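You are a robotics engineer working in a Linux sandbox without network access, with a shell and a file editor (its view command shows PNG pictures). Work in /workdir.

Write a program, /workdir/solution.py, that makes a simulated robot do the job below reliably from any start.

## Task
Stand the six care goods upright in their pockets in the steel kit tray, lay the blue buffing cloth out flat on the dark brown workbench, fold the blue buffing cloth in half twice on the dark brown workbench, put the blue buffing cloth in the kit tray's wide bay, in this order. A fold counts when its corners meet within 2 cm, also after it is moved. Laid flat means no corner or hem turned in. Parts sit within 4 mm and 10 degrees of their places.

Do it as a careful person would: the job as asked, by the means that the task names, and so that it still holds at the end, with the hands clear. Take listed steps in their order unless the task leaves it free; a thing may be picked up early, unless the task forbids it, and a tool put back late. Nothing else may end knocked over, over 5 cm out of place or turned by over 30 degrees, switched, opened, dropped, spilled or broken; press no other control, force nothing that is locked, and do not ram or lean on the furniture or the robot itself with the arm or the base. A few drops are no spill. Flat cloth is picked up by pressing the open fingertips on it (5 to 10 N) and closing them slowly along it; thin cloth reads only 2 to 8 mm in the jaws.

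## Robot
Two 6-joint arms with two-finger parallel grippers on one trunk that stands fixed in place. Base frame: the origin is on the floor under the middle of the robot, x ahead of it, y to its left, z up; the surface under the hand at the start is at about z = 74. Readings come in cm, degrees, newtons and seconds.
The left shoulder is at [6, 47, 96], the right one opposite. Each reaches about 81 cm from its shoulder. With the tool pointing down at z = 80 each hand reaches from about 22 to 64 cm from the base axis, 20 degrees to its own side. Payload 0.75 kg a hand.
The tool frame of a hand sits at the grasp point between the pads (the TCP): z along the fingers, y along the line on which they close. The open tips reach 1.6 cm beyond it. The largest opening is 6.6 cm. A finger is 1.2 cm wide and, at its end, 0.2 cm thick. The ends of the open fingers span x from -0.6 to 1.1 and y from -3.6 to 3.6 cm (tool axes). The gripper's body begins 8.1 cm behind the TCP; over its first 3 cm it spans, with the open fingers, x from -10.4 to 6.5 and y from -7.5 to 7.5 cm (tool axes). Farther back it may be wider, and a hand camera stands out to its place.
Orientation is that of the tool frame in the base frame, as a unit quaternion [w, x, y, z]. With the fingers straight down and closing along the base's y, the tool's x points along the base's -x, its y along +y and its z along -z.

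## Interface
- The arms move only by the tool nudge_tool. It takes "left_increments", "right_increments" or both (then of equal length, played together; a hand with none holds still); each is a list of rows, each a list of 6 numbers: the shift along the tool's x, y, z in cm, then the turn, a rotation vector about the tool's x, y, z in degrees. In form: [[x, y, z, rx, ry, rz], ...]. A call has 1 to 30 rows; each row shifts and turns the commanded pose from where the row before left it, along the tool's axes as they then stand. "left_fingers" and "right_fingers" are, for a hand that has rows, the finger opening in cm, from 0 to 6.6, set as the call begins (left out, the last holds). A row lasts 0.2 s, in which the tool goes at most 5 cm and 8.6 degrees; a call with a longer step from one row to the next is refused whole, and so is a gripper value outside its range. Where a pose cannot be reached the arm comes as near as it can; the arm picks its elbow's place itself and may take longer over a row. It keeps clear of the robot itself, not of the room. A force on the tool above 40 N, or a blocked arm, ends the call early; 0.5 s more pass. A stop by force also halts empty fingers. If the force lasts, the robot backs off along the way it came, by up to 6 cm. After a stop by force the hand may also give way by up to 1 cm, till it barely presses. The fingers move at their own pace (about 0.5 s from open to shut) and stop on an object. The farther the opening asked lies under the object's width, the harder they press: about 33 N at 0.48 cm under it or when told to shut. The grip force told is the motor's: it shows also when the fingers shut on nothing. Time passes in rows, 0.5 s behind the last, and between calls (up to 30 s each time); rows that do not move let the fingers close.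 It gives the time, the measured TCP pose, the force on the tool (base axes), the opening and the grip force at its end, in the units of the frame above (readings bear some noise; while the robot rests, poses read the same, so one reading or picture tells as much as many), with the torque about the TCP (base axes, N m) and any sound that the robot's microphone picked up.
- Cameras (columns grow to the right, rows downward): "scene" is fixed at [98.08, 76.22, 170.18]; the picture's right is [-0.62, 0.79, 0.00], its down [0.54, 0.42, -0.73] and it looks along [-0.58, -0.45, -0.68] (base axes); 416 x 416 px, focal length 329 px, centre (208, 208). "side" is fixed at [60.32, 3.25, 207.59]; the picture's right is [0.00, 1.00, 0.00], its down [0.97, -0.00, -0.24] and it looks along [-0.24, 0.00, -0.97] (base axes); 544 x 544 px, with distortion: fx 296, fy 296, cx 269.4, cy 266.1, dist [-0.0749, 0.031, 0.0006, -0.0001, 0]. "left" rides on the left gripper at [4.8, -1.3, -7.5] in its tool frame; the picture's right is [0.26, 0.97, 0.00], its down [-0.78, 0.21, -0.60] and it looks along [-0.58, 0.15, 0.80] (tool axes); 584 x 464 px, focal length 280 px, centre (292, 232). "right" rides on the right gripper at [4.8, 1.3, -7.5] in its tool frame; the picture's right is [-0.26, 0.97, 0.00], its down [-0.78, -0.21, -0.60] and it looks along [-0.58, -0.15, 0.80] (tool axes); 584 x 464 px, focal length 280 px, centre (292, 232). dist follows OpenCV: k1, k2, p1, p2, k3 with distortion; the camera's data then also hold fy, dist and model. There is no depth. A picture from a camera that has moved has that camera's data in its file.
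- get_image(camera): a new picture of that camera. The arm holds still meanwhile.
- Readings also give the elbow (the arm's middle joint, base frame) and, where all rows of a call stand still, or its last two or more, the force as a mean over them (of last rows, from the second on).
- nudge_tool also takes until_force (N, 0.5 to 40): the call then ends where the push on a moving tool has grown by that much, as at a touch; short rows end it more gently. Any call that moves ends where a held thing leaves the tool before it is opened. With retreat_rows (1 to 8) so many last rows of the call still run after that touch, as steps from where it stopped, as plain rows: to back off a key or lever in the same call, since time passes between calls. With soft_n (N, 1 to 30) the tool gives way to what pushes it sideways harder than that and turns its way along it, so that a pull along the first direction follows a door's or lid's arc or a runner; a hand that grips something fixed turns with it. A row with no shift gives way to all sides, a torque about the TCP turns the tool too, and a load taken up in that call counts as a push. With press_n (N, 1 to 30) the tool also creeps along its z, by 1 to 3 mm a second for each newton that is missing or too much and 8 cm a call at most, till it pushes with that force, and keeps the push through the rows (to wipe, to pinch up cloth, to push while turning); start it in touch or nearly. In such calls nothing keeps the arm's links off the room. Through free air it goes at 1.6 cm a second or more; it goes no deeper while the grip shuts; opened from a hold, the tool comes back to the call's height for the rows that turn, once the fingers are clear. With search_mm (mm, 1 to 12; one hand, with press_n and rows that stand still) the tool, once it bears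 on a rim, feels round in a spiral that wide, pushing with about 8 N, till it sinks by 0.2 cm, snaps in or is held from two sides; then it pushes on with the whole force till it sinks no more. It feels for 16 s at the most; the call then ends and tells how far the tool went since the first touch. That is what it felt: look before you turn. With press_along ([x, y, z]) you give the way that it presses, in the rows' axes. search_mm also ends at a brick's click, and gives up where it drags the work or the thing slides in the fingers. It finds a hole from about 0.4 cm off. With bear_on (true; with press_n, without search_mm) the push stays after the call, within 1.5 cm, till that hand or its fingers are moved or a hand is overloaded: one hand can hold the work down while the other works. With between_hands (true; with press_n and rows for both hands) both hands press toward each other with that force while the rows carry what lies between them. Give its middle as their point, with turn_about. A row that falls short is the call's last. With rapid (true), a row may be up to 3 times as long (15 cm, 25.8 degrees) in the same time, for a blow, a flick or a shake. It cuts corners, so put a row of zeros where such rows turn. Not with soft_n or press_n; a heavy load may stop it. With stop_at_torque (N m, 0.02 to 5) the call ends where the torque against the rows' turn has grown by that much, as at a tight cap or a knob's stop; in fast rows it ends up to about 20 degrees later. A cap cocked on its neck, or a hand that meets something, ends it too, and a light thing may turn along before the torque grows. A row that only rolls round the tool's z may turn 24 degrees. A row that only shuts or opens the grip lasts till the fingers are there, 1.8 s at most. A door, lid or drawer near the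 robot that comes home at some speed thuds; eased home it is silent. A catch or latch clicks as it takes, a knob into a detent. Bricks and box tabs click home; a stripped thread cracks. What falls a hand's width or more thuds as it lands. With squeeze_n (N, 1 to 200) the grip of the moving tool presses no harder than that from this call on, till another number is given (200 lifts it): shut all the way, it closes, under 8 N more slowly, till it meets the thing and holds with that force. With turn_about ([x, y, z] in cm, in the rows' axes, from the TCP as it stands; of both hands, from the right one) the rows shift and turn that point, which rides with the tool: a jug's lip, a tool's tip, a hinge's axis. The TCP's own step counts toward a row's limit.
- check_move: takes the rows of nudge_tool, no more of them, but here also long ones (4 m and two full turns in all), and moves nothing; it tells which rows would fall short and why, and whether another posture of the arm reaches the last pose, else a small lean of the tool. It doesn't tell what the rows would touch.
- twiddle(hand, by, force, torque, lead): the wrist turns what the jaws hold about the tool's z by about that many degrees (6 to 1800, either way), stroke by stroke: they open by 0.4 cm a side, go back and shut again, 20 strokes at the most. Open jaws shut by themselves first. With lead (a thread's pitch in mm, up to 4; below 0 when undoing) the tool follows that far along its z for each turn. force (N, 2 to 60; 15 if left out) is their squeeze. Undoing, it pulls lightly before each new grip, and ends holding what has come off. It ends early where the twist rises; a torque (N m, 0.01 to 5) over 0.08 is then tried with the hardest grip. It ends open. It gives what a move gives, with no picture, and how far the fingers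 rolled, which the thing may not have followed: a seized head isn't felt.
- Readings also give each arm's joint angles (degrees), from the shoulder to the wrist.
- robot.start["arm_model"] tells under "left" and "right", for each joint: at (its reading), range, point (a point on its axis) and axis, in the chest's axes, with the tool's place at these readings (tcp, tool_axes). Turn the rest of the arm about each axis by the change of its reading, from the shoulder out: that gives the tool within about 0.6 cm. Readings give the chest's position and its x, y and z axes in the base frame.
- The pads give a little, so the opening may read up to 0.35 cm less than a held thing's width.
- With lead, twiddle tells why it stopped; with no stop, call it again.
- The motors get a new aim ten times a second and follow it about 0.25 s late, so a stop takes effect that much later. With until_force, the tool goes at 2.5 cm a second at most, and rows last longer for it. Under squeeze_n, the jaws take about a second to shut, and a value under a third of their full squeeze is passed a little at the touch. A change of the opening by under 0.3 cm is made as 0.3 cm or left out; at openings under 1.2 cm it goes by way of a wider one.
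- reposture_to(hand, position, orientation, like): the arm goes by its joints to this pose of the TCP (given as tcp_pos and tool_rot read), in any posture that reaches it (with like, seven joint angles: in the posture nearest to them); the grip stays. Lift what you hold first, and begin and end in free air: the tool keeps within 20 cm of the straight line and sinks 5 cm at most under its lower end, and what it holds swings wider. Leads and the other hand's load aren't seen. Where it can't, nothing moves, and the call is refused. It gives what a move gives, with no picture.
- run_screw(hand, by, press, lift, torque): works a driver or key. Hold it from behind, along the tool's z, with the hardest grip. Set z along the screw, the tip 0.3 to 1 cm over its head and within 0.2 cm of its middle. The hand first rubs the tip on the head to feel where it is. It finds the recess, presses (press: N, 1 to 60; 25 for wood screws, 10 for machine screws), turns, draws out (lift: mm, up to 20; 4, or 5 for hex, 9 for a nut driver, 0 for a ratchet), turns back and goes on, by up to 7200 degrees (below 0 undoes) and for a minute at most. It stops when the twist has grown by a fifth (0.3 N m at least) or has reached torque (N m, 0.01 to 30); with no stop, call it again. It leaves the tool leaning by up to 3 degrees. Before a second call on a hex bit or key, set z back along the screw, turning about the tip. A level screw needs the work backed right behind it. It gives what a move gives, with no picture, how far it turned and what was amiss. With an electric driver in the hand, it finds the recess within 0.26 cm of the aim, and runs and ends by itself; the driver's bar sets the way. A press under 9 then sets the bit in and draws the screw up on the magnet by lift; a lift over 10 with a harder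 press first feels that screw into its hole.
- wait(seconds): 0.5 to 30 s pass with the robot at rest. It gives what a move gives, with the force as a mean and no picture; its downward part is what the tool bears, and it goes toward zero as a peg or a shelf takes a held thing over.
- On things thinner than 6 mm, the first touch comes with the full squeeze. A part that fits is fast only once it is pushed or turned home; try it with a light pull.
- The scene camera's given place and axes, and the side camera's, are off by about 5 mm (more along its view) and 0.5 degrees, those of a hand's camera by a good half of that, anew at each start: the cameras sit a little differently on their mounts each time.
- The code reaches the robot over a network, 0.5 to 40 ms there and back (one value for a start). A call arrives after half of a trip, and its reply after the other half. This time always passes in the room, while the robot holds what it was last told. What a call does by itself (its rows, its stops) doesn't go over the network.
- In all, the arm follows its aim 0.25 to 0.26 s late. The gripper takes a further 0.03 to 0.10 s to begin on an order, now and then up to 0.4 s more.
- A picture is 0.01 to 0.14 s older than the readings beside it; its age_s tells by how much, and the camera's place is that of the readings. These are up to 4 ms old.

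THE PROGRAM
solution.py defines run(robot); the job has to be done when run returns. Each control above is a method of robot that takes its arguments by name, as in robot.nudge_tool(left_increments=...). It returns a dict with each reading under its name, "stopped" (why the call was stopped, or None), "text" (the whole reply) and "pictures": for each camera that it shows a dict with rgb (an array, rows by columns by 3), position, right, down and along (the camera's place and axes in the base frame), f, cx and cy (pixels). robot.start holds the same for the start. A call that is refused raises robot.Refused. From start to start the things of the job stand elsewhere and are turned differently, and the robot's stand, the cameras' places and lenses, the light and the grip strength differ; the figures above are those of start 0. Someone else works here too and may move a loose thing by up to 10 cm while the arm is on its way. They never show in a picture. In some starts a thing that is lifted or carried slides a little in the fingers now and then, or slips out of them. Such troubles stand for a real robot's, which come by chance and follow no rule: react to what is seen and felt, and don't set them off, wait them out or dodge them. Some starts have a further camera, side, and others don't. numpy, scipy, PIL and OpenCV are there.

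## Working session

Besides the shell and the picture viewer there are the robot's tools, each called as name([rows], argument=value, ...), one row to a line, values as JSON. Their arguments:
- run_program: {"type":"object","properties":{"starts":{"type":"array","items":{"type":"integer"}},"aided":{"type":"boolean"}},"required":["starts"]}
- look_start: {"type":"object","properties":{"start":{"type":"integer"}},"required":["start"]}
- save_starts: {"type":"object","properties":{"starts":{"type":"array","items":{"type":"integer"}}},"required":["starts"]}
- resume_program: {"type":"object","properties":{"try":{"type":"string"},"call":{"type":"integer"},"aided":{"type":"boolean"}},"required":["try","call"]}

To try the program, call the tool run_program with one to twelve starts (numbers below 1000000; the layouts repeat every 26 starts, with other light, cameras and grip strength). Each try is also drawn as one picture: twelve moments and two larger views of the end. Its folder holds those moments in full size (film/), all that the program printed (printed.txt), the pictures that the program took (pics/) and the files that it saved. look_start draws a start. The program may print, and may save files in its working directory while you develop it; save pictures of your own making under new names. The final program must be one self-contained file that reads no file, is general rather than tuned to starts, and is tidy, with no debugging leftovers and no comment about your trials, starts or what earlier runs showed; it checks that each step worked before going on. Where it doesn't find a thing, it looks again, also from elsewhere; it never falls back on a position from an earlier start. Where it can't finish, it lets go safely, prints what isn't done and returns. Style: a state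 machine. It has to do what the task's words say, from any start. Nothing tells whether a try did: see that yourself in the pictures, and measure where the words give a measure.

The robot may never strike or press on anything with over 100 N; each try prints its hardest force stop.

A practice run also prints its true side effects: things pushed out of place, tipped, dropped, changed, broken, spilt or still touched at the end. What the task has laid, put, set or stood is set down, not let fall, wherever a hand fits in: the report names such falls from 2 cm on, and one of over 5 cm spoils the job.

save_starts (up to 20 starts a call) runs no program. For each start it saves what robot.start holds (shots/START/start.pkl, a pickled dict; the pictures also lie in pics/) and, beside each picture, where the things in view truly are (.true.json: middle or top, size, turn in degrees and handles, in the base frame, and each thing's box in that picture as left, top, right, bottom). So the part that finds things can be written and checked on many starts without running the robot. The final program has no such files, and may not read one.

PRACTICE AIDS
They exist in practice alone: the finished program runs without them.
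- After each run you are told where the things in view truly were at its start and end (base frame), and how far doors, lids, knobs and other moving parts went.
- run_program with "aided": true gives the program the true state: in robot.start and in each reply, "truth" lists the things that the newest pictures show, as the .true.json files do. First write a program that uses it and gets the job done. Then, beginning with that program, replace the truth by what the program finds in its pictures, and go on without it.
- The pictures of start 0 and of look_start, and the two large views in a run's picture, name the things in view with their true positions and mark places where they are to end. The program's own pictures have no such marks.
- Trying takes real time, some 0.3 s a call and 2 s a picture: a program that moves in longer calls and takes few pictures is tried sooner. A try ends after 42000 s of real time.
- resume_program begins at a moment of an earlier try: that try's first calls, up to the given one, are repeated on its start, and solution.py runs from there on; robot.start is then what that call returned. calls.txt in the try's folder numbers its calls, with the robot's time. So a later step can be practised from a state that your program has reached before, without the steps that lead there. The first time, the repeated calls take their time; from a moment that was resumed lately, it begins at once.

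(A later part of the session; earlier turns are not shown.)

```bash
cd /workdir && cat src/h_hold.py
```

```text
# ---------------------------------------------------------------- holding the cloth

FINGERTIP = vec(0.35, 0, TIP)
JOINT_SOFTNESS = vec(0.16, 0.16, 0.19, 0.5, 0.5, 0.5)
LEANS = np.arange(0.0, 72.0)
SPREAD, SWEEP = 4.0, 1.5


def tips_at(point, R):
    return Pose(point - R @ FINGERTIP, R)


def lean_needed(arm, point, R, axis, reach):
    """The least turn of the tool about `axis` through its tips that brings the wrist within `reach`."""
    back = R @ (arm.model.wrist - FINGERTIP)
    along, angles = axis * (axis @ back), np.radians(LEANS)[:, None]
    wrists = point + along + (back - along) * np.cos(angles) + np.cross(axis, back) * np.sin(angles)
    wrists = arm.base_fault(arm.errors).local(wrists)
    bent = arm.model.posture(wrists)[:, 1] - arm.errors[1] < arm.model.limits[1, 1] - 2.5
    easy = bent & (np.linalg.norm(wrists - arm.shoulder, axis=1) < reach)
    return LEANS[easy.argmax() if easy.any() else -1]


def reaching(arm, point, R):
    """The tool with its tips at the point and axes R, leaning away from its shoulder as far as it has to."""
    axis = np.cross(unit(flat(point - arm.shoulder)), UP)
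    return tips_at(point, turn(lean_needed(arm, point, R, axis, 57.0) * axis) @ R)


@functools.lru_cache(maxsize=None)
def gripper_tree():
    return spatial.cKDTree(gripper_cloud(SPREAD))


def arms_apart(joints):
    """The gap between the arms at the given joint angles."""
    if len(joints) < 2:
        return np.inf
    tools = [arm.tool_at(q) for arm, q in joints.items()]
    limbs = [np.linspace(tool.apply(arm.model.wrist), arm.model.chain(q + arm.errors[:6])[1][2], 7)
             for tool, (arm, q) in zip(tools, joints.items())]
    hands = gripper_tree().query(tools[0].local(tools[1].apply(gripper_cloud(SPREAD))))[0].min()
    forearms = [gripper_tree().query(tool.local(limb))[0].min() - 5.5 for tool, limb in zip(tools, limbs[::-1])]
    return min(hands, *forearms, spatial.distance.cdist(*limbs).min() - 11)


def passage(world, joints, stages, room=0.3, opening=3.0):
    """The arms' joints after they have gone from `joints` through stages of poses, or None if they cannot."""
    joints = dict(joints)
    for stage in stages:
        for arm, pose in zip(joints, stage):
            path = arm.line([pose], 3.0, seed=joints[arm])
            if path is None or any(q[4] < 10 or abs(q[5]) > 172 for q in path):
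                WHY['joints ' + arm.side] += 1
                return None
            if world.gaps(pose.apply(gripper_cloud(opening)))[1:].min() < room:
                WHY['room %s %s' % (arm.side, 'walls foam plate bin rags t t t t t t t'.split()[world.gaps(pose.apply(gripper_cloud(opening)))[1:].argmin()])] += 1
                return None
            joints[arm] = path[-1]
        if arms_apart(joints) < 1.5:
            WHY['apart'] += 1
            return None
    return joints


class Pinch:
    """How a hand sets its open fingertips on the cloth round a point, with its camera facing `yaw`.

    It leans about the line of its fingertips as far as reach and room ask; `joints` is None where no lean will do."""

    def __init__(self, world, arm, point, yaw, eye_distance=18.0):
        self.world, self.arm, self.point, self.yaw, self.eye_distance = world, arm, on_bench(point), yaw, eye_distance
        self.level, ahead = pointing_down(yaw), direction(yaw)
        axis = np.cross(ahead * np.sign(ahead @ (self.point - arm.shoulder)), UP)
        least, self.joints = lean_needed(arm, self.point, self.level, axis, 57.5), None
        for self.lean in [lean for lean in (least, least + 10, least + 20, least + 30) if lean <= 48] + [-12, -24] * int(least == 0):
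            R = turn(self.lean * axis) @ self.level
            edge = vec(0.5 * np.clip(-R[2, 0] / 0.15, -1, 1), 0, 0)
            self.tool = Pose(self.point + 0.2 * UP - R @ (FINGERTIP + edge), R)
            self.gap = min(world.gaps(self.tool.apply(gripper_cloud(SPREAD)))[1:].min(), self.tool.apply(GRIPPER[-8:])[:, 2].min() - BENCH - 0.8)
            self.joints = arm.joints_for(self.tool, np.zeros(6)) if self.gap > 0.8 else None
            if self.joints is not None:
                break

    def shifted(self, shift):
        return Pinch(self.world, self.arm, self.point + shift, self.yaw, self.eye_distance)

    def nudged(self, shift):
        """The shifted pinch if the hand reaches it, else this one."""
        pinch = self.shifted(shift)
        return self if pinch.joints is None else pinch

    def sideways(self, way):
        """The direction in which the fingers close, as far as it goes that way."""
        closing = self.level[:, 1]
        return closing * np.clip(1.5 * closing @ unit(way), -1, 1)

    def pressing(self, force):
        """Joints at which the fingertips bear down with about that force."""
        return self.joints - 0.46 * force * JOINT_SOFTNESS * self.arm.model.jacobian(self.joints)[1][2]

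    def lookout_joints(self):
        """Joints above the pinch at which the camera looks at its place, or None."""
        tool = Pose(self.point - self.tool.R @ self.arm.mount.apply(self.eye_distance * unit((0, -0.4, 1))), self.tool.R)
        for height in (8, 11, 14):
            tool = tool.shifted(over(BENCH + height, tool.apply(FINGERTIP)[2]) * UP)
            if self.world.gaps(tool.apply(gripper_cloud(OPEN))).min() > 1.0:
                return self.arm.joints_for(tool, self.joints)
        return None

    def cost(self):
        """How awkward the pinch is; infinite where the hand does not reach or fit, with some reach to spare."""
        if self.joints is None or abs(self.joints[5]) > 165 or self.joints[4] < 12 or self.lookout_joints is None \
                or self.shifted(1.8 * unit(flat(self.point - self.arm.shoulder))).joints is None:
            return np.inf
        return (self.lean / 25) ** 2 + 0.6 * over(2.5, self.gap) + over(abs(self.joints[5]), 90) / 60


class Carry:
    """One or two hands that carry the cloth together, to stations: their middle's x, y and z, their turn and their span.

    A single hand leads the cloth away from a point `behind` it."""

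    def __init__(self, pinches, behind=None):
        self.pinches, self.arms = pinches, [pinch.arm for pinch in pinches]
        self.behind = behind
        self.middle = np.mean([pinch.point for pinch in pinches], axis=0)
        self.line = pinches[0].point - (pinches[-1].point if behind is None else behind)
        self.station = vec(*self.middle[:2], BENCH + 2.2, 0, norm(pinches[0].point - pinches[-1].point))

    def tips(self, station):
        return [station[:3] + about_z(station[3]) @ unit(pinch.point - self.middle) * station[4] / 2 for pinch in self.pinches]

    def stages(self, stations, step=4.0):
        """The tools' poses on the way through the stations."""
        fine = [self.station]
        for end in stations:
            change = np.abs(end - fine[-1])
            fine += list(np.linspace(fine[-1], end, int(max(norm(change[:3]), change[3] / 3, change[4] / 2) / step) + 2)[1:])
        return [[reaching(pinch.arm, tip, about_z(station[3]) @ pinch.level) for pinch, tip in zip(self.pinches, self.tips(station))]
                for station in fine[1:]]

    def passable(self, world, stations):
        return passage(world, {pinch.arm: pinch.joints for pinch in self.pinches}, self.stages(stations, 6.0)) is not None


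@dataclasses.dataclass
class FaceGrip:
    """How a hand takes all the layers of a folded cloth near an open corner, `inset` from its `side` and `depth` inside its hem.

    A stroke raises the end into an arch. The hand then lies over, slides its lower finger in under the arch and shuts."""

    world: World
    arm: Arm
    stroker: Arm
    corner: np.ndarray
    inward: np.ndarray
    side: np.ndarray
    inset: float
    depth: float
    gathered: float
    facing: float
    askew: float

    ROLL, GAPE = 60.0, 6.0

    def __post_init__(self):
        self.hem = self.corner - self.inset * self.side
        self.way = about_z(self.askew * np.cross(self.side, self.inward)[2]) @ self.inward
        self.level, self.axis = pointing_down(heading(self.way) + self.facing), np.cross(self.way, UP)

    def stroke(self):
        deep = (1.4 + OPEN / 2 * abs(self.way @ self.side)) / (self.way @ self.inward)
        return Pinch(self.world, self.stroker, self.hem + deep * self.way, heading(self.way) + 180 * (self.stroker is not self.arm), 20.0)

    def shifted(self, shift):
        return dataclasses.replace(self, corner=self.corner + shift)

    def pose(self, point, roll, spin=0.0):
        """The tool with its tips at a point, lying over by `roll` and turned about the vertical by `spin`."""
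        return reaching(self.arm, point, about_z(spin) @ turn(roll * self.axis) @ self.level)

    def lower_tip(self, depth, height):
        """The open tool lying over with its lower fingertip so far inside the hem and above the bench."""
        R = turn(self.ROLL * self.axis) @ self.level
        return Pose(self.hem + depth * self.way + height * UP - R @ (FINGERTIP - vec(0, np.sign(R[2, 1]) * self.GAPE / 2, 0)), R)

    def tip_of(self, tool):
        """How far inside the hem and above the bench the open tool's lower fingertip is."""
        tip = tool.apply(FINGERTIP - vec(0, np.sign(tool.R[2, 1]) * self.GAPE / 2, 0)) - self.hem
        return vec(tip @ self.way, tip[2])

    def lying_over(self):
        return [self.pose(self.hem - 3 * self.way + 5 * UP, 0.5 * self.ROLL), self.lower_tip(-2.2, 1.5), self.lower_tip(-1.6, 0.5)]

    def shut(self):
        return tips_at(self.hem + self.depth * self.way + 1.1 * UP, turn(48 * self.axis) @ self.level)

    def joints_when_in(self):
        """The joints with the finger under the arch, or None if the hand does not reach or fit on the way there."""
        if not np.isfinite(self.stroke.cost):
            WHY['stroke ' + self.arm.side] += 1
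            return None
        poses = [*self.lying_over(), self.lower_tip(-1.1, -0.1), self.lower_tip(self.depth, 0.5)]
        joints = self.arm.joints_for(poses[0], np.zeros(6))
        return None if joints is None else passage(self.world, {self.arm: joints}, [[pose] for pose in poses], 1.0)


class Hands:
    """What the hands do with the cloth."""

    def __init__(self, body, calibration):
        self.body, self.calibration = body, calibration
        self.taken_at, self.pinches, self.blanks = {}, {}, {}

    def outlook(self, arm, joints):
        """The view that the open hand would have at these joints."""
        if arm not in self.blanks:
            self.body.set_fingers([arm], OPEN, squeeze_n=200)
            self.blanks[arm] = self.body.look(arm)
        view = copy.copy(self.blanks[arm])
        view.pose = arm.camera_at(joints)[0]
        return view

    def overlook(self, arm, points, clear=82.0):
        """Joints from which a hand sees all the points as well as it can."""
        aims = points.mean(0) + box_points((-4, 0, 4), (-4, 0, 4), (0,))[::2]
        options = [q for aim in aims for q in arm.viewpoints(aim, (22, 27, 33, 40), clear)]
        if not options:
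            raise Trouble("the %s hand cannot see the cloth" % arm.side)
        return max(options, key=lambda q: np.log(sharpness(self.outlook(arm, q), points) + 1e-4).sum())

    def look_from(self, arm, joints):
        self.body.rise(arm, 82)
        self.body.travel(arm, joints, 86, OPEN)
        return self.body.look(arm)

    def look_for(self, sheet, arm, joints, point, radius):
        """Look from these joints. Returns the view and how far from its charted place it shows the cloth round a point."""
        view = self.look_from(arm, joints)
        shift = sheet.offset(view, point, radius)
        if shift is None:
            raise Trouble("the cloth does not lie as it was seen")
        return view, shift

    def glance(self, sheet, arm, corner, inward, side):
        """The same from above a folded cloth's corner."""
        steps = np.arange(-2.5, 9, 1.4)
        self.body.park(self.body.other(arm))
        joints = self.overlook(arm, corner + box_points(steps, steps, (0,))[:, :2] @ np.array([inward, -side]))
        return self.look_for(sheet, arm, joints, corner, 6.0)

    def sight(self, sheet, pinch, point, radius, on_line=False):
        """The same from above a pinch, across it by the white line there if the pinch is to be on one."""
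        view, shift = self.look_for(sheet, pinch.arm, pinch.lookout_joints, point, radius)
        return shift + white_line(view, pinch.point + shift, unit(pinch.point - point)) if on_line else shift

    def press(self, pinch, opening, force):
        """Set the fingertips down on the cloth; on the bench, that also tells how high they truly are."""
        body, arm = self.body, pinch.arm
        if pinch.joints is None:
            raise Trouble("the %s hand does not reach the cloth" % arm.side)
        body.move(arm, [pinch.tool.shifted(4 * UP), pinch.tool.shifted(1.2 * UP)], 2.5, opening)
        body.settle([arm], 0.22)
        self.slide([pinch], None, force)
        P('  pressed', arm.side, 'lean', pinch.lean, (arm.tool.p - pinch.tool.p).round(1), 'F', arm.force[2])
        if pinch.world.level_at(pinch.point) == BENCH:
            self.calibration.touch(arm, arm.tool.p[2] - pinch.tool.p[2] - 0.1)

    def slide(self, pinches, opening, force):
        """Set the fingers' opening while the hands go on to pinches close by, bearing down."""
        paths = {pinch.arm: np.linspace(pinch.arm.goal, pinch.pressing(force), 5)[1:] for pinch in pinches}
        self.body.follow(paths, opening, free=False, squeeze_n=60)

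    def pinch(self, pinch, inward):
        """Press the open fingertips on the cloth, draw the outer one to the inner one and lift a little. Returns the pinch then.

        The closing fingers push the soft arm aside. It lifts from where it then is, since springing back would pleat the cloth."""
        body, arm = self.body, pinch.arm
        for force in (7, 9):
            self.press(pinch, SPREAD, force)
            shut = pinch.nudged(pinch.sideways(inward) * SPREAD / 2)
            self.taken_at[arm] = shut.tool
            with contextlib.suppress(Slip):
                self.slide([shut], 0.0, force)
            P('  aside', flat(arm.tool.p - shut.tool.p)[:2], (arm.tool.p - shut.tool.p)[2].round(2))
            shut = shut.nudged(flat(arm.tool.p - shut.tool.p))
            with contextlib.suppress(Slip):
                body.follow({arm: [shut.pressing(4)] + (arm.line([shut.tool.shifted(2 * UP)], 1.0, seed=shut.joints) or [])}, 0.0, free=False)
            P('  pinched', arm.side, arm.opening, flat(arm.tool.p - shut.tool.p)[:2])
            if self.holding(arm):
                self.pinches[arm] = shut
                return shut
        raise Trouble("the %s hand does not get hold of the cloth" % arm.side)

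    def arch(self, grip):
        """Gather the end into an arch that is high enough to stand by itself."""
        body, arm = self.body, grip.stroker
        self.press(grip.stroke, OPEN, 5.5)
        with contextlib.suppress(Slip):
            body.follow({arm: [arm.goal] * 2}, grip.gathered, free=False, squeeze_n=200)
        with contextlib.suppress(Slip):
            body.move(arm, [grip.stroke.tool.shifted(1.3 * UP)], 1.0, grip.gathered + 0.5, free=False)
        body.move(arm, [grip.stroke.tool.shifted(3.5 * UP)], 1.5, OPEN, free=False)

    def smooth(self, pinch):
        """Press the fingertips astride an arch and part them, so that it lies flat again."""
        self.set_down_on(pinch, 2.5)
        self.body.follow({pinch.arm: [pinch.arm.goal] * 3}, OPEN, free=False)
        self.body.move(pinch.arm, [pinch.tool.shifted(4 * UP)], 1.5, free=False)

    def sweep_out(self, world, arm, point, outward):
        """Press the fingertips on the cloth and run one of them outward, to open a corner that is turned up."""
        for pinch in sorted((Pinch(world, arm, point, heading(outward) + facing) for facing in (90, -90)), key=lambda pinch: pinch.cost):
            end = pinch.shifted(3 * outward)
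            if pinch.joints is not None and end.joints is not None and abs(end.lean - pinch.lean) < 12:
                self.set_down_on(pinch, 0.6)
                self.slide([end], OPEN, 4)
                return self.body.move(arm, [end.tool.shifted(4 * UP)], 1.5, free=False)

    def slide_under(self, grip):
        """Feel for the bench with the lower finger, and slide it along the bench in under the arch."""
        body, arm = self.body, grip.arm
        body.settle([arm], 0.2)
        CLOTH('arch', grip)
        body.move(arm, [grip.lower_tip(-1.4, -0.8)], 0.4, free=False)
        floor = grip.tip_of(arm.tool)[1]
        P('  touch', grip.tip_of(arm.tool), arm.force)
        body.move(arm, [grip.lower_tip(-1.2, floor - 0.25), grip.lower_tip(grip.depth - 1.1, floor - 0.25)], 0.5, free=False)
        P('  slid', grip.tip_of(arm.tool), arm.force)
        lag = np.clip(grip.depth - 1.1 - grip.tip_of(arm.tool)[0], 0, 1.2)
        body.move(arm, [grip.lower_tip(grip.depth - 1.1 + lag, floor - 0.1), grip.lower_tip(grip.depth + lag / 2, floor + 0.6)], 0.5, free=False)
        P('  in', grip.tip_of(arm.tool))

    def shut_on(self, grip, thickness):
        """Lie over, slide in and shut the fingers. If they hold less than that thickness, a layer is left out, and they open again."""
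        body, arm = self.body, grip.arm
        body.move(arm, grip.lying_over(), 2.5, grip.GAPE)
        self.slide_under(grip)
        body.follow({arm: arm.line([grip.shut()], 1.0, 3)}, 0.0, free=False)
        CLOTH('shut %.2f' % arm.opening, grip)
        if not thickness < arm.opening < 2.0:
            body.follow({arm: arm.line([grip.lower_tip(grip.depth - 0.5, 0.6)], 1.0, 3)}, grip.GAPE, free=False)
            raise Trouble("the fingers do not hold all the layers")
        self.taken_at[arm], self.pinches[arm] = grip.shut(), None

    def take_by_faces(self, sheet, grip, thickness):
        """Take a folded cloth's end, each hand after a look of its own, or else leave it smooth. Returns the grip as it then is."""
        body, arm, stroker = self.body, grip.arm, grip.stroker
        own = None if stroker is arm else self.glance(sheet, arm, grip.corner, grip.inward, grip.side)[1]
        body.park(body.other(stroker))
        stroked = grip.shifted(self.sight(sheet, grip.stroke, grip.corner, 6.0))
        self.arch(stroked)
        grip = stroked if own is None else grip.shifted(own)
        try:
            if own is not None:
                body.park(stroker)
                body.travel(arm, arm.joints_for(grip.lying_over()[0].shifted(5 * UP), np.zeros(6)), 86)
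            self.shut_on(grip, thickness)
        except Trouble:
            if arm.tool.p[2] < BENCH + 6:
                body.move(arm, [grip.lower_tip(-2.2, 1.4), grip.lying_over()[0]], 1.0, grip.GAPE, free=False)
            body.park(body.other(stroker))
            self.smooth(stroked.stroke)
            raise
        return grip

    def set_down_on(self, pinch, opening):
        """Come over a pinch and bear lightly on the cloth there with the open fingertips."""
        self.body.rise(pinch.arm, 82)
        above = (pinch.arm.joints_for(pinch.tool.shifted(height * UP), pinch.joints) for height in (7, 5, 4))
        self.body.travel(pinch.arm, next((q for q in above if q is not None), None), 81, opening)
        self.press(pinch, opening, 4.5)

    def lay_down(self, arm, laying, leaving):
        """Take the cloth through the poses, open the fingers and withdraw."""
        self.body.move(arm, laying, 2.0, free=False)
        if not self.holding(arm):
            raise Trouble("the cloth has left the fingers")
        self.body.follow({arm: arm.line([laying[-1].shifted(0.45 * UP)], 1.0, 2)}, 2.2, free=False)
        self.taken_at.clear()
        self.body.move(arm, leaving, 1.5, free=False)

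    def holding(self, arm, least=0.12):
        return arm in self.taken_at and least < arm.opening < 2.0

    def carry(self, carry, stations, step=2.5):
        self.body.move_both(dict(zip(carry.arms, zip(*carry.stages(stations)))), step, free=False)
        carry.station = stations[-1]
        if not all(self.holding(arm) for arm in carry.arms):
            raise Trouble("the cloth has left the fingers")

    def stretch(self, carry, step, most):
        """Part the hands until the cloth between them holds them back; returns their span then."""
        while True:
            span = norm(np.subtract(*[arm.tool.apply(FINGERTIP) for arm in carry.arms]))
            P('  span %.1f lag %.2f' % (span, carry.station[4] - span))
            step = 1.2 if carry.station[4] - span > 0.45 else step
            if carry.station[4] - span > 0.75 or carry.station[4] + step > most:
                return span
            self.carry(carry, [carry.station + vec(0, 0, 0, 0, step)])

    def iron(self, strokes):
        """Land the fingertips and part them under pressure, so that the pinched pleats lie flat again."""
        fitting = [all(pinch.joints is not None for pinch in stroke) for stroke in strokes]
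        P('  iron', fitting)
        self.body.move_both({landed.arm: [reaching(landed.arm, landed.point + 1.2 * UP, landed.level) if not fits
                                          else landed.tool.shifted(0.4 * UP)] for (landed, _), fits in zip(strokes, fitting)}, 1.5, free=False)
        for pinches, opening in zip(zip(*itertools.compress(strokes, fitting)), (None, SPREAD + 0.4)):
            self.slide(pinches, opening, 4)

    def let_go(self, carry, opening):
        """Open the fingers and draw them up and away."""
        self.body.set_fingers(carry.arms, opening)
        self.taken_at.clear()
        paths = {}
        for arm, tip in zip(carry.arms, carry.tips(carry.station)):
            tool, away = arm.tool_at(arm.goal), unit(flat(arm.shoulder - tip))
            paths[arm] = [tool.shifted(3 * UP + away), tool.shifted(10 * UP + 5 * away)]
        self.body.move_both(paths, 1.5, free=False)

    def put_back(self):
        """Lower what the hands hold to where they took it, let go, and rise."""
        body = self.body
        tools = {arm: tool for arm, tool in self.taken_at.items() if self.holding(arm, 0.02)}
        if tools:
            above = lambda arm: tools[arm].shifted(max(arm.tool.p[2] - tools[arm].p[2], 2) * UP)
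            far = [arm for arm in tools if norm(flat(arm.tool.p - tools[arm].p)) > 8]
            if far and len(tools) == 1:
                body.rise(far[0], BENCH + 29)
            for stage in (above, lambda arm: tools[arm].shifted(0.8 * UP)):
                goals = {arm: arm.joints_for(stage(arm), np.zeros(6)) for arm in tools}
                if all(q is not None for q in goals.values()):
                    count = max(len(arm.sweep(q)) for arm, q in goals.items())
                    body.follow({arm: np.linspace(arm.goal, q, 2 * count + 1)[1:] for arm, q in goals.items()}, free=False)
        body.set_fingers(body.arms, SPREAD, squeeze_n=200)
        self.taken_at.clear()
        for arm in body.arms:
            body.rise(arm)
```

```bash
cd /workdir && cat src/i_lay.py
```

```text
# ---------------------------------------------------------------- where and how to lay the cloth

def slant(arm, points, ahead=None):
    """Roughly the sine of the lean with which a hand reaches points on the bench, leaning outward or along `ahead`."""
    reach = points[..., :2] - arm.shoulder[:2]
    distance = np.linalg.norm(reach, axis=-1)
    along = distance if ahead is None else np.abs((reach * ahead[..., :2]).sum(-1))
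    spare = 55.0 ** 2 - distance ** 2 + along ** 2
    return np.maximum(along - np.sqrt(np.abs(spare)) * np.sign(spare), 0) / 21.6


class Berths:
    """The places and headings at which a shape might be laid on the bench, each with its cost.

    In a berth's frame y runs along the shape, to the left, and the hands lay it along x, moving the `way` given by a sign."""

    def __init__(self, world, depth, length, hang, yaw=0.0):
        grid = np.meshgrid(np.arange(28, 62, 1.5), np.arange(-40, 36, 1.5), yaw + np.arange(-36, 37, 6.0), (1, -1), (7.5, 4.0))
        self.x, self.y, self.yaw, self.way, self.drag = (values.ravel() for values in grid)
        self.world, self.depth, self.hang = world, depth, hang
        self.ahead = np.column_stack([np.cos(np.radians(self.yaw)), np.sin(np.radians(self.yaw))])
        self.left = self.ahead[:, ::-1] * (-1, 1)
        self.end = self.way * (depth / 2 - 1.6)
        self.start = self.end - self.way * (hang + self.drag)
        self.cost = ((self.yaw - yaw) / 40) ** 2 + (7.5 - self.drag) / 3
        across = np.linspace(-length / 2, length / 2, 9)
        room = np.min([on_chart(world.room, self.at(x, y)) for x in np.linspace(-depth / 2, depth / 2, 5) for y in across], 0)
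        self.cost += 0.4 * over(3.5, room) ** 2 + 1e3 * (room < 0.8)
        self.keep_clear([self.start - 2 * self.way], across, 2.0)
        for place in world.cramped:
            self.cost += 2 * np.exp(-(np.hypot(self.x - place[0], self.y - place[1]) / 4) ** 2)

    def at(self, x, y):
        return np.column_stack([self.x, self.y]) + self.ahead * np.reshape(x, (-1, 1)) + self.left * np.reshape(y, (-1, 1))

    def keep_clear(self, xs, ys, margin):
        """Charge for points that come near to what stands on the bench."""
        gap = np.min([on_chart(self.world.to_any, self.at(x, y)) for x in xs for y in ys], 0)
        self.cost += 0.5 * over(margin + 1.5, gap) ** 2 + 1e3 * (gap < margin - 1.5)

    def mind_bin(self, x, y):
        """Charge for a hand at a point whose body may come near to the bin."""
        self.cost += 0.25 * over(12.5, on_chart(self.world.to_bin, self.at(x, y))) ** 2

    def reach(self, arm, x, y, weight, ahead=None):
        """The cost of a hand's coming to a point."""
        points = self.at(x, y)
        sine = slant(arm, points, ahead)
        near = over(25.5, points[:, 0]) + over(26, np.linalg.norm(points - arm.shoulder[:2], axis=1))
        return weight * sine ** 2 + 100 * over(sine, 0.72) + near * min(weight, 4) / 4

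    def carried_by(self, arms, span, weight):
        for arm in arms:
            y = arm.sign * span / 2
            self.cost += self.reach(arm, self.start, y, 1.0) + self.reach(arm, self.end, y, weight)
            self.mind_bin(self.end, y)

    def best(self, cost=0.0, count=14):
        """The cheapest berths that differ from each other."""
        cost = self.cost + cost
        for _ in range(count):
            i = cost.argmin()
            if cost[i] > 200:
                return
            frame = Pose(vec(self.x[i], self.y[i], BENCH), about_z(self.yaw[i]))
            yield Lay(frame, self.way[i], self.start[i], self.end[i], self.hang, cost[i])
            near = np.hypot(self.x - self.x[i], self.y - self.y[i]) + np.abs(self.yaw - self.yaw[i]) / 4 < 2.9
            cost = np.where(near & (self.way == self.way[i]), np.inf, cost)


class Lay(collections.namedtuple("Lay", "frame way start end hang cost")):
    """The hanging cloth is lowered along a slope, so that its lower edge lands first and trails."""

    SHARES = (0.1, 0.25, 0.5, 0.75, 0.9, 1.0)

    def station(self, carry, x, height, span):
        spin = wrap(heading(self.frame.R[:, 1] if len(carry.arms) > 1 else self.way * self.frame.R[:, 0]) - heading(carry.line))
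        return vec(*self.frame.apply((x, 0, height)), spin, span)

    def lifting(self, carry, span):
        start = self.station(carry, self.start, self.hang + 3.5, span)
        between = carry.station + (start - carry.station) * vec(0.25, 0.25, 0.7, 0.25, 0.0)
        return [carry.station + vec(0, 0, 4, 0, 0), between, start]

    def lowering(self, carry, span):
        return [self.station(carry, self.start + share * (self.end - self.start), 1.2 + (self.hang - 1.2) * (1 - share ** 1.3), span)
                for share in self.SHARES]

    def ironing(self, carry, span):
        """For each hand, the pinch with which it lands, sweeping its corner out, and the one at which its parted fingers end."""
        strokes, ahead = [], self.way * self.frame.R[:, 0]
        station = self.lowering(carry, span)[-2]
        for held, tip in zip(carry.pinches, carry.tips(station)):
            outward, onward = (unit(tip - station[:3]), 2.3 * ahead) if len(carry.arms) > 1 else (ahead, 0)
            landed = Pinch(held.world, held.arm, tip - SWEEP * outward + onward, held.yaw + station[3])
            strokes.append((landed, landed.shifted(SWEEP * outward + landed.sideways(outward) * SPREAD / 2 + 2.2 * ahead)))
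        return strokes


def pinches_near(world, sheet, arm, place, hem):
    """The best few pinches near a place on the outline that have both fingertips on the cloth, with their costs.

    Fingers that close along the `hem` leave the least of it to turn over, and along the weave they hold best."""
    centres = place + box_points(*[np.arange(-8, 8, 0.25)] * 2, (0,))
    distances, found = np.linalg.norm(centres - place, axis=1), {90: [], -90: []}
    for askew in np.arange(-90, 90, 22.5):
        closing = about_z(askew) @ hem
        inside = np.min([on_chart(sheet.depth, centres + side * closing) for side in (-SPREAD / 2 - 0.7, 0, SPREAD / 2 + 0.7)], 0)
        far = distances + 100 * (inside < 1.1)
        awkward = far.min() / 2 + abs(askew) / 60 + 2.2 * sheet.across_weave(place, closing)
        for facing in found:
            pinch = Pinch(world, arm, centres[far.argmin()], heading(closing) + facing)
            found[facing].append((pinch.cost + awkward, pinch))
    cost = lambda entry: entry[0]
    return sorted([entry for own in found.values() for entry in sorted(own, key=cost)[:2] if cost(entry) < 50], key=cost)


def pinch_pairs(options, count=8):
    """The best pairs of pinches, from two lists with costs, at which the arms keep clear of each other."""
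    pairs = sorted(itertools.product(*options), key=lambda pair: pair[0][0] + pair[1][0])
    apart = lambda a, b: min(arms_apart({a.arm: first, b.arm: second}) for first, second in
                             ((a.joints, b.joints), (a.lookout_joints, b.joints), (a.joints, b.lookout_joints)))
    return itertools.islice(((a, b) for (_, a), (_, b) in pairs if apart(a, b) > 2.5), count)


def folding_pinches(world, arm, middle, frame):
    """The pinches, with their costs, that a hand can make at the middle of the flat cloth's short hem."""
    pinches = [Pinch(world, arm, middle - 2 * arm.sign * frame.R[:, 1], heading(frame.R[:, 0]) + facing, 25.0) for facing in (-90, 90)]
    return [(pinch.cost, pinch) for pinch in pinches if np.isfinite(pinch.cost)]


def long_hems(sheet, shunned):
    """Pairs of the outline's tips that may end a long hem that lies on top, with how doubtful each is, the likeliest first."""
    found = []
    for a, b in itertools.combinations(sheet.tips(), 2):
        flaws = [tip.flaw + min(min(angle_between(leg, unit(other.place - tip.place)) for leg in tip.legs) / 30, 1)
                 for tip, other in ((a, b), (b, a))]
        shortfall = LENGTH - norm(a.place - b.place)
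        doubt = 0.6 * sum(flaws) + min(flaws) + max((shortfall / 4.5) ** 2, -shortfall) + 6 * (1 - sheet.alignment(a.place, b.place))
        repeated = shunned is not None and norm((a.place + b.place) / 2 - shunned) < 8
        found.append((doubt + 3 * repeated, a.place, b.place))
    return sorted(found, key=lambda entry: entry[0])


def far_ends(sheet):
    """The two points of the outline that are the farthest apart."""
    distances = spatial.distance.cdist(sheet.outline, sheet.outline)
    return [sheet.outline[i] for i in np.unravel_index(distances.argmax(), distances.shape)]


Spreading = collections.namedtuple("Spreading", "ends carry lay least most")


def plan_spreading(world, arms, sheet, ends, is_hem, turn_over=False):
    """How to take the cloth at two ends, stretch it and lay it down again, or None.

    Held by a diagonal, its other two corners then show. Held by a long hem it lies flat, if it keeps the same face up;
    if it is turned over, the held hem stays folded back."""
    left, right = arms
    berths = Berths(world, WIDTH, LENGTH, 26.0) if is_hem else Berths(world, 23.5, 47.0, 22.0)
    berths.carried_by(arms, 31.5 if is_hem else 39.0, 3.0)
    if is_hem:
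        berths.cost += sum(berths.reach(arm, 0, arm.sign * 17.4, 6.0, berths.left) for arm in arms)
        berths.mind_bin(0, -17.4)
    else:
        berths.cost += np.min([berths.reach(arm, -berths.way * 9.5, arm.sign * 5, 4.0) for arm in arms], 0)
    foldable = lambda lay: not is_hem or all(folding_pinches(world, arm, lay.frame.apply((0, arm.sign * y, 0)), lay.frame)
                                             for arm in arms for y in (LENGTH / 2 - 1, LENGTH / 2 + 1))
    for ends in sorted((ends, ends[::-1]), key=lambda pair: sum(norm(end - arm.shoulder) ** 2 for end, arm in zip(pair, arms))):
        hem = unit(ends[0] - ends[1])
        leading = np.sign((ends[0] - sheet.outline.mean(0)) @ np.cross(hem, UP)) * (-1 if turn_over else 1)
        for pinches in pinch_pairs([pinches_near(world, sheet, arm, end, hem) for arm, end in zip(arms, ends)]):
            carry = Carry(pinches)
            least, most = (carry.station[4] - 5.0, LENGTH - 5.5) if is_hem else (max(carry.station[4] - 5.0, 24.0), 43.0)
            lays = berths.best(1e3 * (berths.way != leading), 40) if is_hem else berths.best(7.0 * (berths.way < 0), 16)
            for lay in itertools.islice(filter(foldable, lays), 12):
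                if all(pinch.joints is not None for stroke in lay.ironing(carry, most - 3) for pinch in stroke if is_hem) \
                        and all(carry.passable(world, lay.lifting(carry, least) + lay.lowering(carry, span)) for span in (least, most)):
                    return Spreading(ends, carry, lay, least, most)
    return None


class Drawing:
    """Plans how one hand draws the cloth out long across the bench."""

    def __init__(self, world, arms):
        self.world, self.arms = world, arms
        self.berths = berths = Berths(world, 40.0, 22.0, 35.0, 90.0)
        berths.cost += sum(berths.reach(arm, 19 * arm.sign, 0, 4.0) for arm in arms)
        berths.mind_bin(-19, 0)

    def lay_for(self, carry):
        berths, arm = self.berths, carry.arms[0]
        cost = berths.reach(arm, berths.start, 0, 1.0) + berths.reach(arm, berths.end, 0, 6.0, berths.left)
        spin = wrap(berths.yaw + 90 * (berths.way - 1) - heading(carry.line))
        return next((lay for lay in berths.best(cost + np.abs(spin) / 120, 8)
                     if carry.passable(self.world, high_lifting(carry, lay) + lay.lowering(carry, 0))), None)

    def hold_for(self, sheet, places):
        """The first of the places near which a hand can take the cloth, and the carry that does; or None."""
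        for place in places:
            near = sheet.outline[np.linalg.norm(sheet.outline - place, axis=1) < 10]
            inward = unit((near - place).sum(0) + sheet.outline.mean(0) - place + vec(0.01, 0, 0))
            for arm in sorted(self.arms, key=lambda arm: norm(place - arm.shoulder)):
                for _, pinch in pinches_near(self.world, sheet, arm, place, inward)[:3]:
                    carry = Carry([pinch], pinch.point + 20 * inward)
                    if self.lay_for(carry):
                        return place, carry
        return None


def high_lifting(carry, lay):
    """Stations that lift the cloth straight up before they take it anywhere."""
    start = lay.station(carry, lay.start, lay.hang + 3, 0)
    return [carry.station + vec(0, 0, lay.hang + 6, 0, 0), start + vec(0, 0, 5, 0, 0), start]


def face_grips(world, arms, corner, inward, side, sizes, askews):
    """The face grips at a corner that the first of the arms has reach and room for, each with its joints when it is in."""
    arm = arms[0]
    for askew, stroker, facing in itertools.product(askews, arms, (90 * arm.sign, -90 * arm.sign)):
        grip = FaceGrip(world, arm, stroker, corner, inward, side, *sizes, facing, askew)
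        joints = grip.joints_when_in()
        if joints is not None:
            yield grip, joints


def folding_over(grip, corner):
    """The poses that roll a strip's gripped end over and draw it onto the corner at the other end, and those that leave it.

    The hand stays so low that the cloth to either side of it stands up instead of flopping over."""
    along = unit(corner - grip.corner)
    side = unit(grip.side - along * (grip.side @ along))
    half = norm(corner - grip.corner) / 2
    crease, run = corner - grip.inset * side - half * along, half - grip.depth + V.get("over", 0.2)
    stations = ((-0.9, 3.6, 38), (-0.76, 5.2, 5), (-0.46, 5.5, -25), (0, 5.0, -22), (0.44, 4.7, -22), (0.82, 3.7, -22), (0.97, 2.6, -27), (1, 1.2, -40))
    beyond = crease + (run + 3.3) * along
    return ([grip.pose(crease + share * run * along + height * UP, roll) for share, height, roll in stations],
            [grip.pose(beyond + 2.8 * UP, -28), grip.pose(beyond + 10 * UP, -10)])


def plan_second_fold(world, arm, corners, side):
    """The grip with which the right hand folds a strip from one open corner onto the other, or None."""
    for grip, joints in face_grips(world, [arm], corners[0], unit(corners[1] - corners[0]), side, (7.6, V.get("depth2", 1.7), V.get("span2", 3.3)), (0, 10, -10)):
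        if passage(world, joints, [[pose] for pose in itertools.chain([grip.shut()], *folding_over(grip, corners[1]))]):
            return grip
    return None


def plan_first_fold(world, arms, sheet):
    """How to take the flat cloth by the middles of its short hems and lay it down as a strip, or None."""
    left, right = arms
    frame = sheet.rectangle()[0]
    middles = [(sheet.corner(1, arm.sign)[0] + sheet.corner(-1, arm.sign)[0]) / 2 for arm in arms]
    options = [folding_pinches(world, arm, middle, frame) for arm, middle in zip(arms, middles)]
    berths = Berths(world, WIDTH / 2, LENGTH, 14.5)
    berths.carried_by(arms, LENGTH - 4, 6.0)
    end, hem = LENGTH / 2, -berths.way * WIDTH / 4
    wrist = lambda arm, x, y: np.linalg.norm(berths.at(x, y) - arm.shoulder[:2], axis=1)
    berths.cost += 0.15 * over(wrist(right, 0, end + 8.5), 55.5) ** 2 + 0.15 * over(wrist(right, 0, -end - 17), 53) ** 2
    berths.cost += 0.05 * over(wrist(left, hem * 0.3, end + 13), 52) ** 2 + berths.reach(left, hem * 0.3, end - 1.4, 3.0, berths.left)
    berths.cost += 1.5 * (berths.way < 0) + 3 * (berths.drag < 7)
    for sign, offset in ((1, 0.3 * hem), (-1, 0 * hem)):
        berths.keep_clear([offset + x for x in (-6.5, 2, 10.4)], (sign * (end + 10), sign * (end + 15.5)), 1.5)
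    for plan_on, pinches in itertools.product((plan_stowing_cloth, plan_dragging), pinch_pairs(options, 2)):
        carry = Carry(pinches)
        for lay in berths.best(count=20):
            side = -lay.way * lay.frame.R[:, 0]
            corners = [lay.frame.apply((0, y, 0)) + side * WIDTH / 4 for y in (-end, end)]
            span = carry.station[4]
            if carry.passable(world, lay.lifting(carry, span) + lay.lowering(carry, span)) \
                    and plan_second_fold(world, right, corners, side) \
                    and plan_on(world, arms, corners[1], -lay.frame.R[:, 1], side):
                return middles, carry, lay
    return None


Stowing = collections.namedtuple("Stowing", "spin carrying laying leaving smoothing")


def stowing(grip, way, roll):
    """The poses that carry the folded cloth to the tray's bay, lay it in and leave it, and the pinch that smooths its arch.

    The far end lands first and trails. At the last the hand swerves, so that the loose corners trail too and cannot tuck under."""
    tray = grip.world.tray
    spin = wrap(heading(way * tray.R[:, 1]) - heading(grip.inward))
    inward, side = about_z(spin) @ grip.inward, about_z(spin) @ grip.side
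    hem = tray.apply((BAY, 0, FLOOR)) - 8.7 * inward + (7.3 - grip.inset) * side
    at = lambda behind, aside, height, lean=roll: grip.pose(hem + (grip.depth + behind) * inward + aside * side + height * UP, lean, spin)
    stations = ((21, -3.6, 21), (19, -3.0, 18.7), (15, -1.6, 15.5), (11, -0.2, 12), (6.5, 1.4, 8.3), (3, 2.1, 5), (1.2, 1.5, 3.2), (0.3, 0.6, 2), (0, 0, 1.3))
    high = grip.hem + 30 * UP + 8 * grip.way
    across = flat(at(*stations[0]).apply(FINGERTIP) - high)
    carrying = [grip.pose(grip.hem + 6 * UP + 4 * grip.way, 45), grip.pose(grip.hem + 15 * UP + 7 * grip.way, 35)]
    carrying += [grip.pose(high + share * across, 35, share * spin) for share in np.linspace(0, 1, 7)]
    return Stowing(spin, carrying, [at(*station) for station in stations], [at(-1.5, 0, 3), at(-2.6, 0, 5.5, 0.8 * roll), at(-2.6, 0, 12, 0.3 * roll)],
                   Pinch(grip.world, grip.arm, hem + 1.2 * inward, heading(inward)))


def plan_stowing_cloth(world, arms, corner, inward, side, inset=5.5):
    """The left hand's grip on the folded cloth and how it takes it to the bay, or None."""
    for grip, joints in face_grips(world, arms, corner, inward, side, (inset, V.get('depth4', 2.1), 2.6), (0, 12)):
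        for roll, way in itertools.product((35, 27, 19), sorted((1, -1), key=lambda way: -way * world.tray.R[:, 1] @ inward)):
            plan = stowing(grip, way, roll)
            if passage(world, joints, [[pose] for pose in [grip.shut()] + plan.carrying + plan.laying + plan.leaving], 0.1, 1.4):
                P('  way', way, 'roll', roll, 'smooth', plan.smoothing.joints is not None, plan.smoothing.lean)
                return grip, plan
    return None


def plan_dragging(world, arms, corner, inward, side):
    """How a hand, bearing on the folded cloth's middle, slides it to where it can be taken: the pinches on the way, or None."""
    arm_of = lambda along, across: along * QUARTER[1] / 2 * inward + across * QUARTER[0] / 2 * side
    middle, (left, right) = corner + arm_of(1, -1), arms
    berths = Berths(world, *QUARTER, 0.0)
    turns = wrap(berths.yaw - 90 - heading(inward))
    wrist = np.linalg.norm(berths.at(0, QUARTER[1] / 2 + 14) - left.shoulder[:2], axis=1)
    berths.keep_clear((-9, 0, 9), QUARTER[1] / 2 + vec(10, 15.5), 2.0)
    cost = 0.1 * over(wrist, 50) ** 2 + 0.1 * over(30, wrist) ** 2 + berths.reach(right, 0, -3, 6.0) + 1e3 * (berths.way < 0)
    for lay in berths.best(cost + np.hypot(berths.x - middle[0], berths.y - middle[1]) / 10 + np.abs(turns) / 60, 20):
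        shift, spin = lay.frame.p - middle, wrap(heading(-lay.frame.R[:, 1]) - heading(inward))
        shares = np.linspace(0, 1, int(max(norm(shift), abs(spin) / 6)) + 3)
        swept = [middle + share * shift + about_z(share * spin) @ arm_of(*signs) for share in shares for signs in itertools.product((-1, 0, 1), repeat=2)]
        room = on_chart(world.room, np.array(swept))
        if room.min() >= min(room[:9].min(), 1.0) - 0.4 \
                and plan_stowing_cloth(world, arms, lay.frame.p + about_z(spin) @ (corner - middle), about_z(spin) @ inward, about_z(spin) @ side):
            for arm, yaw in itertools.product((right, left), heading(inward) + vec(0, 180, 90, -90)):
                pinches = [Pinch(world, arm, middle + share * shift, yaw + share * spin) for share in shares]
                if all(pinch.joints is not None for pinch in pinches) and np.isfinite(pinches[0].cost) \
                        and np.abs(np.diff([pinch.joints for pinch in pinches], axis=0)).max() < 8:
                    return pinches
    return None
```

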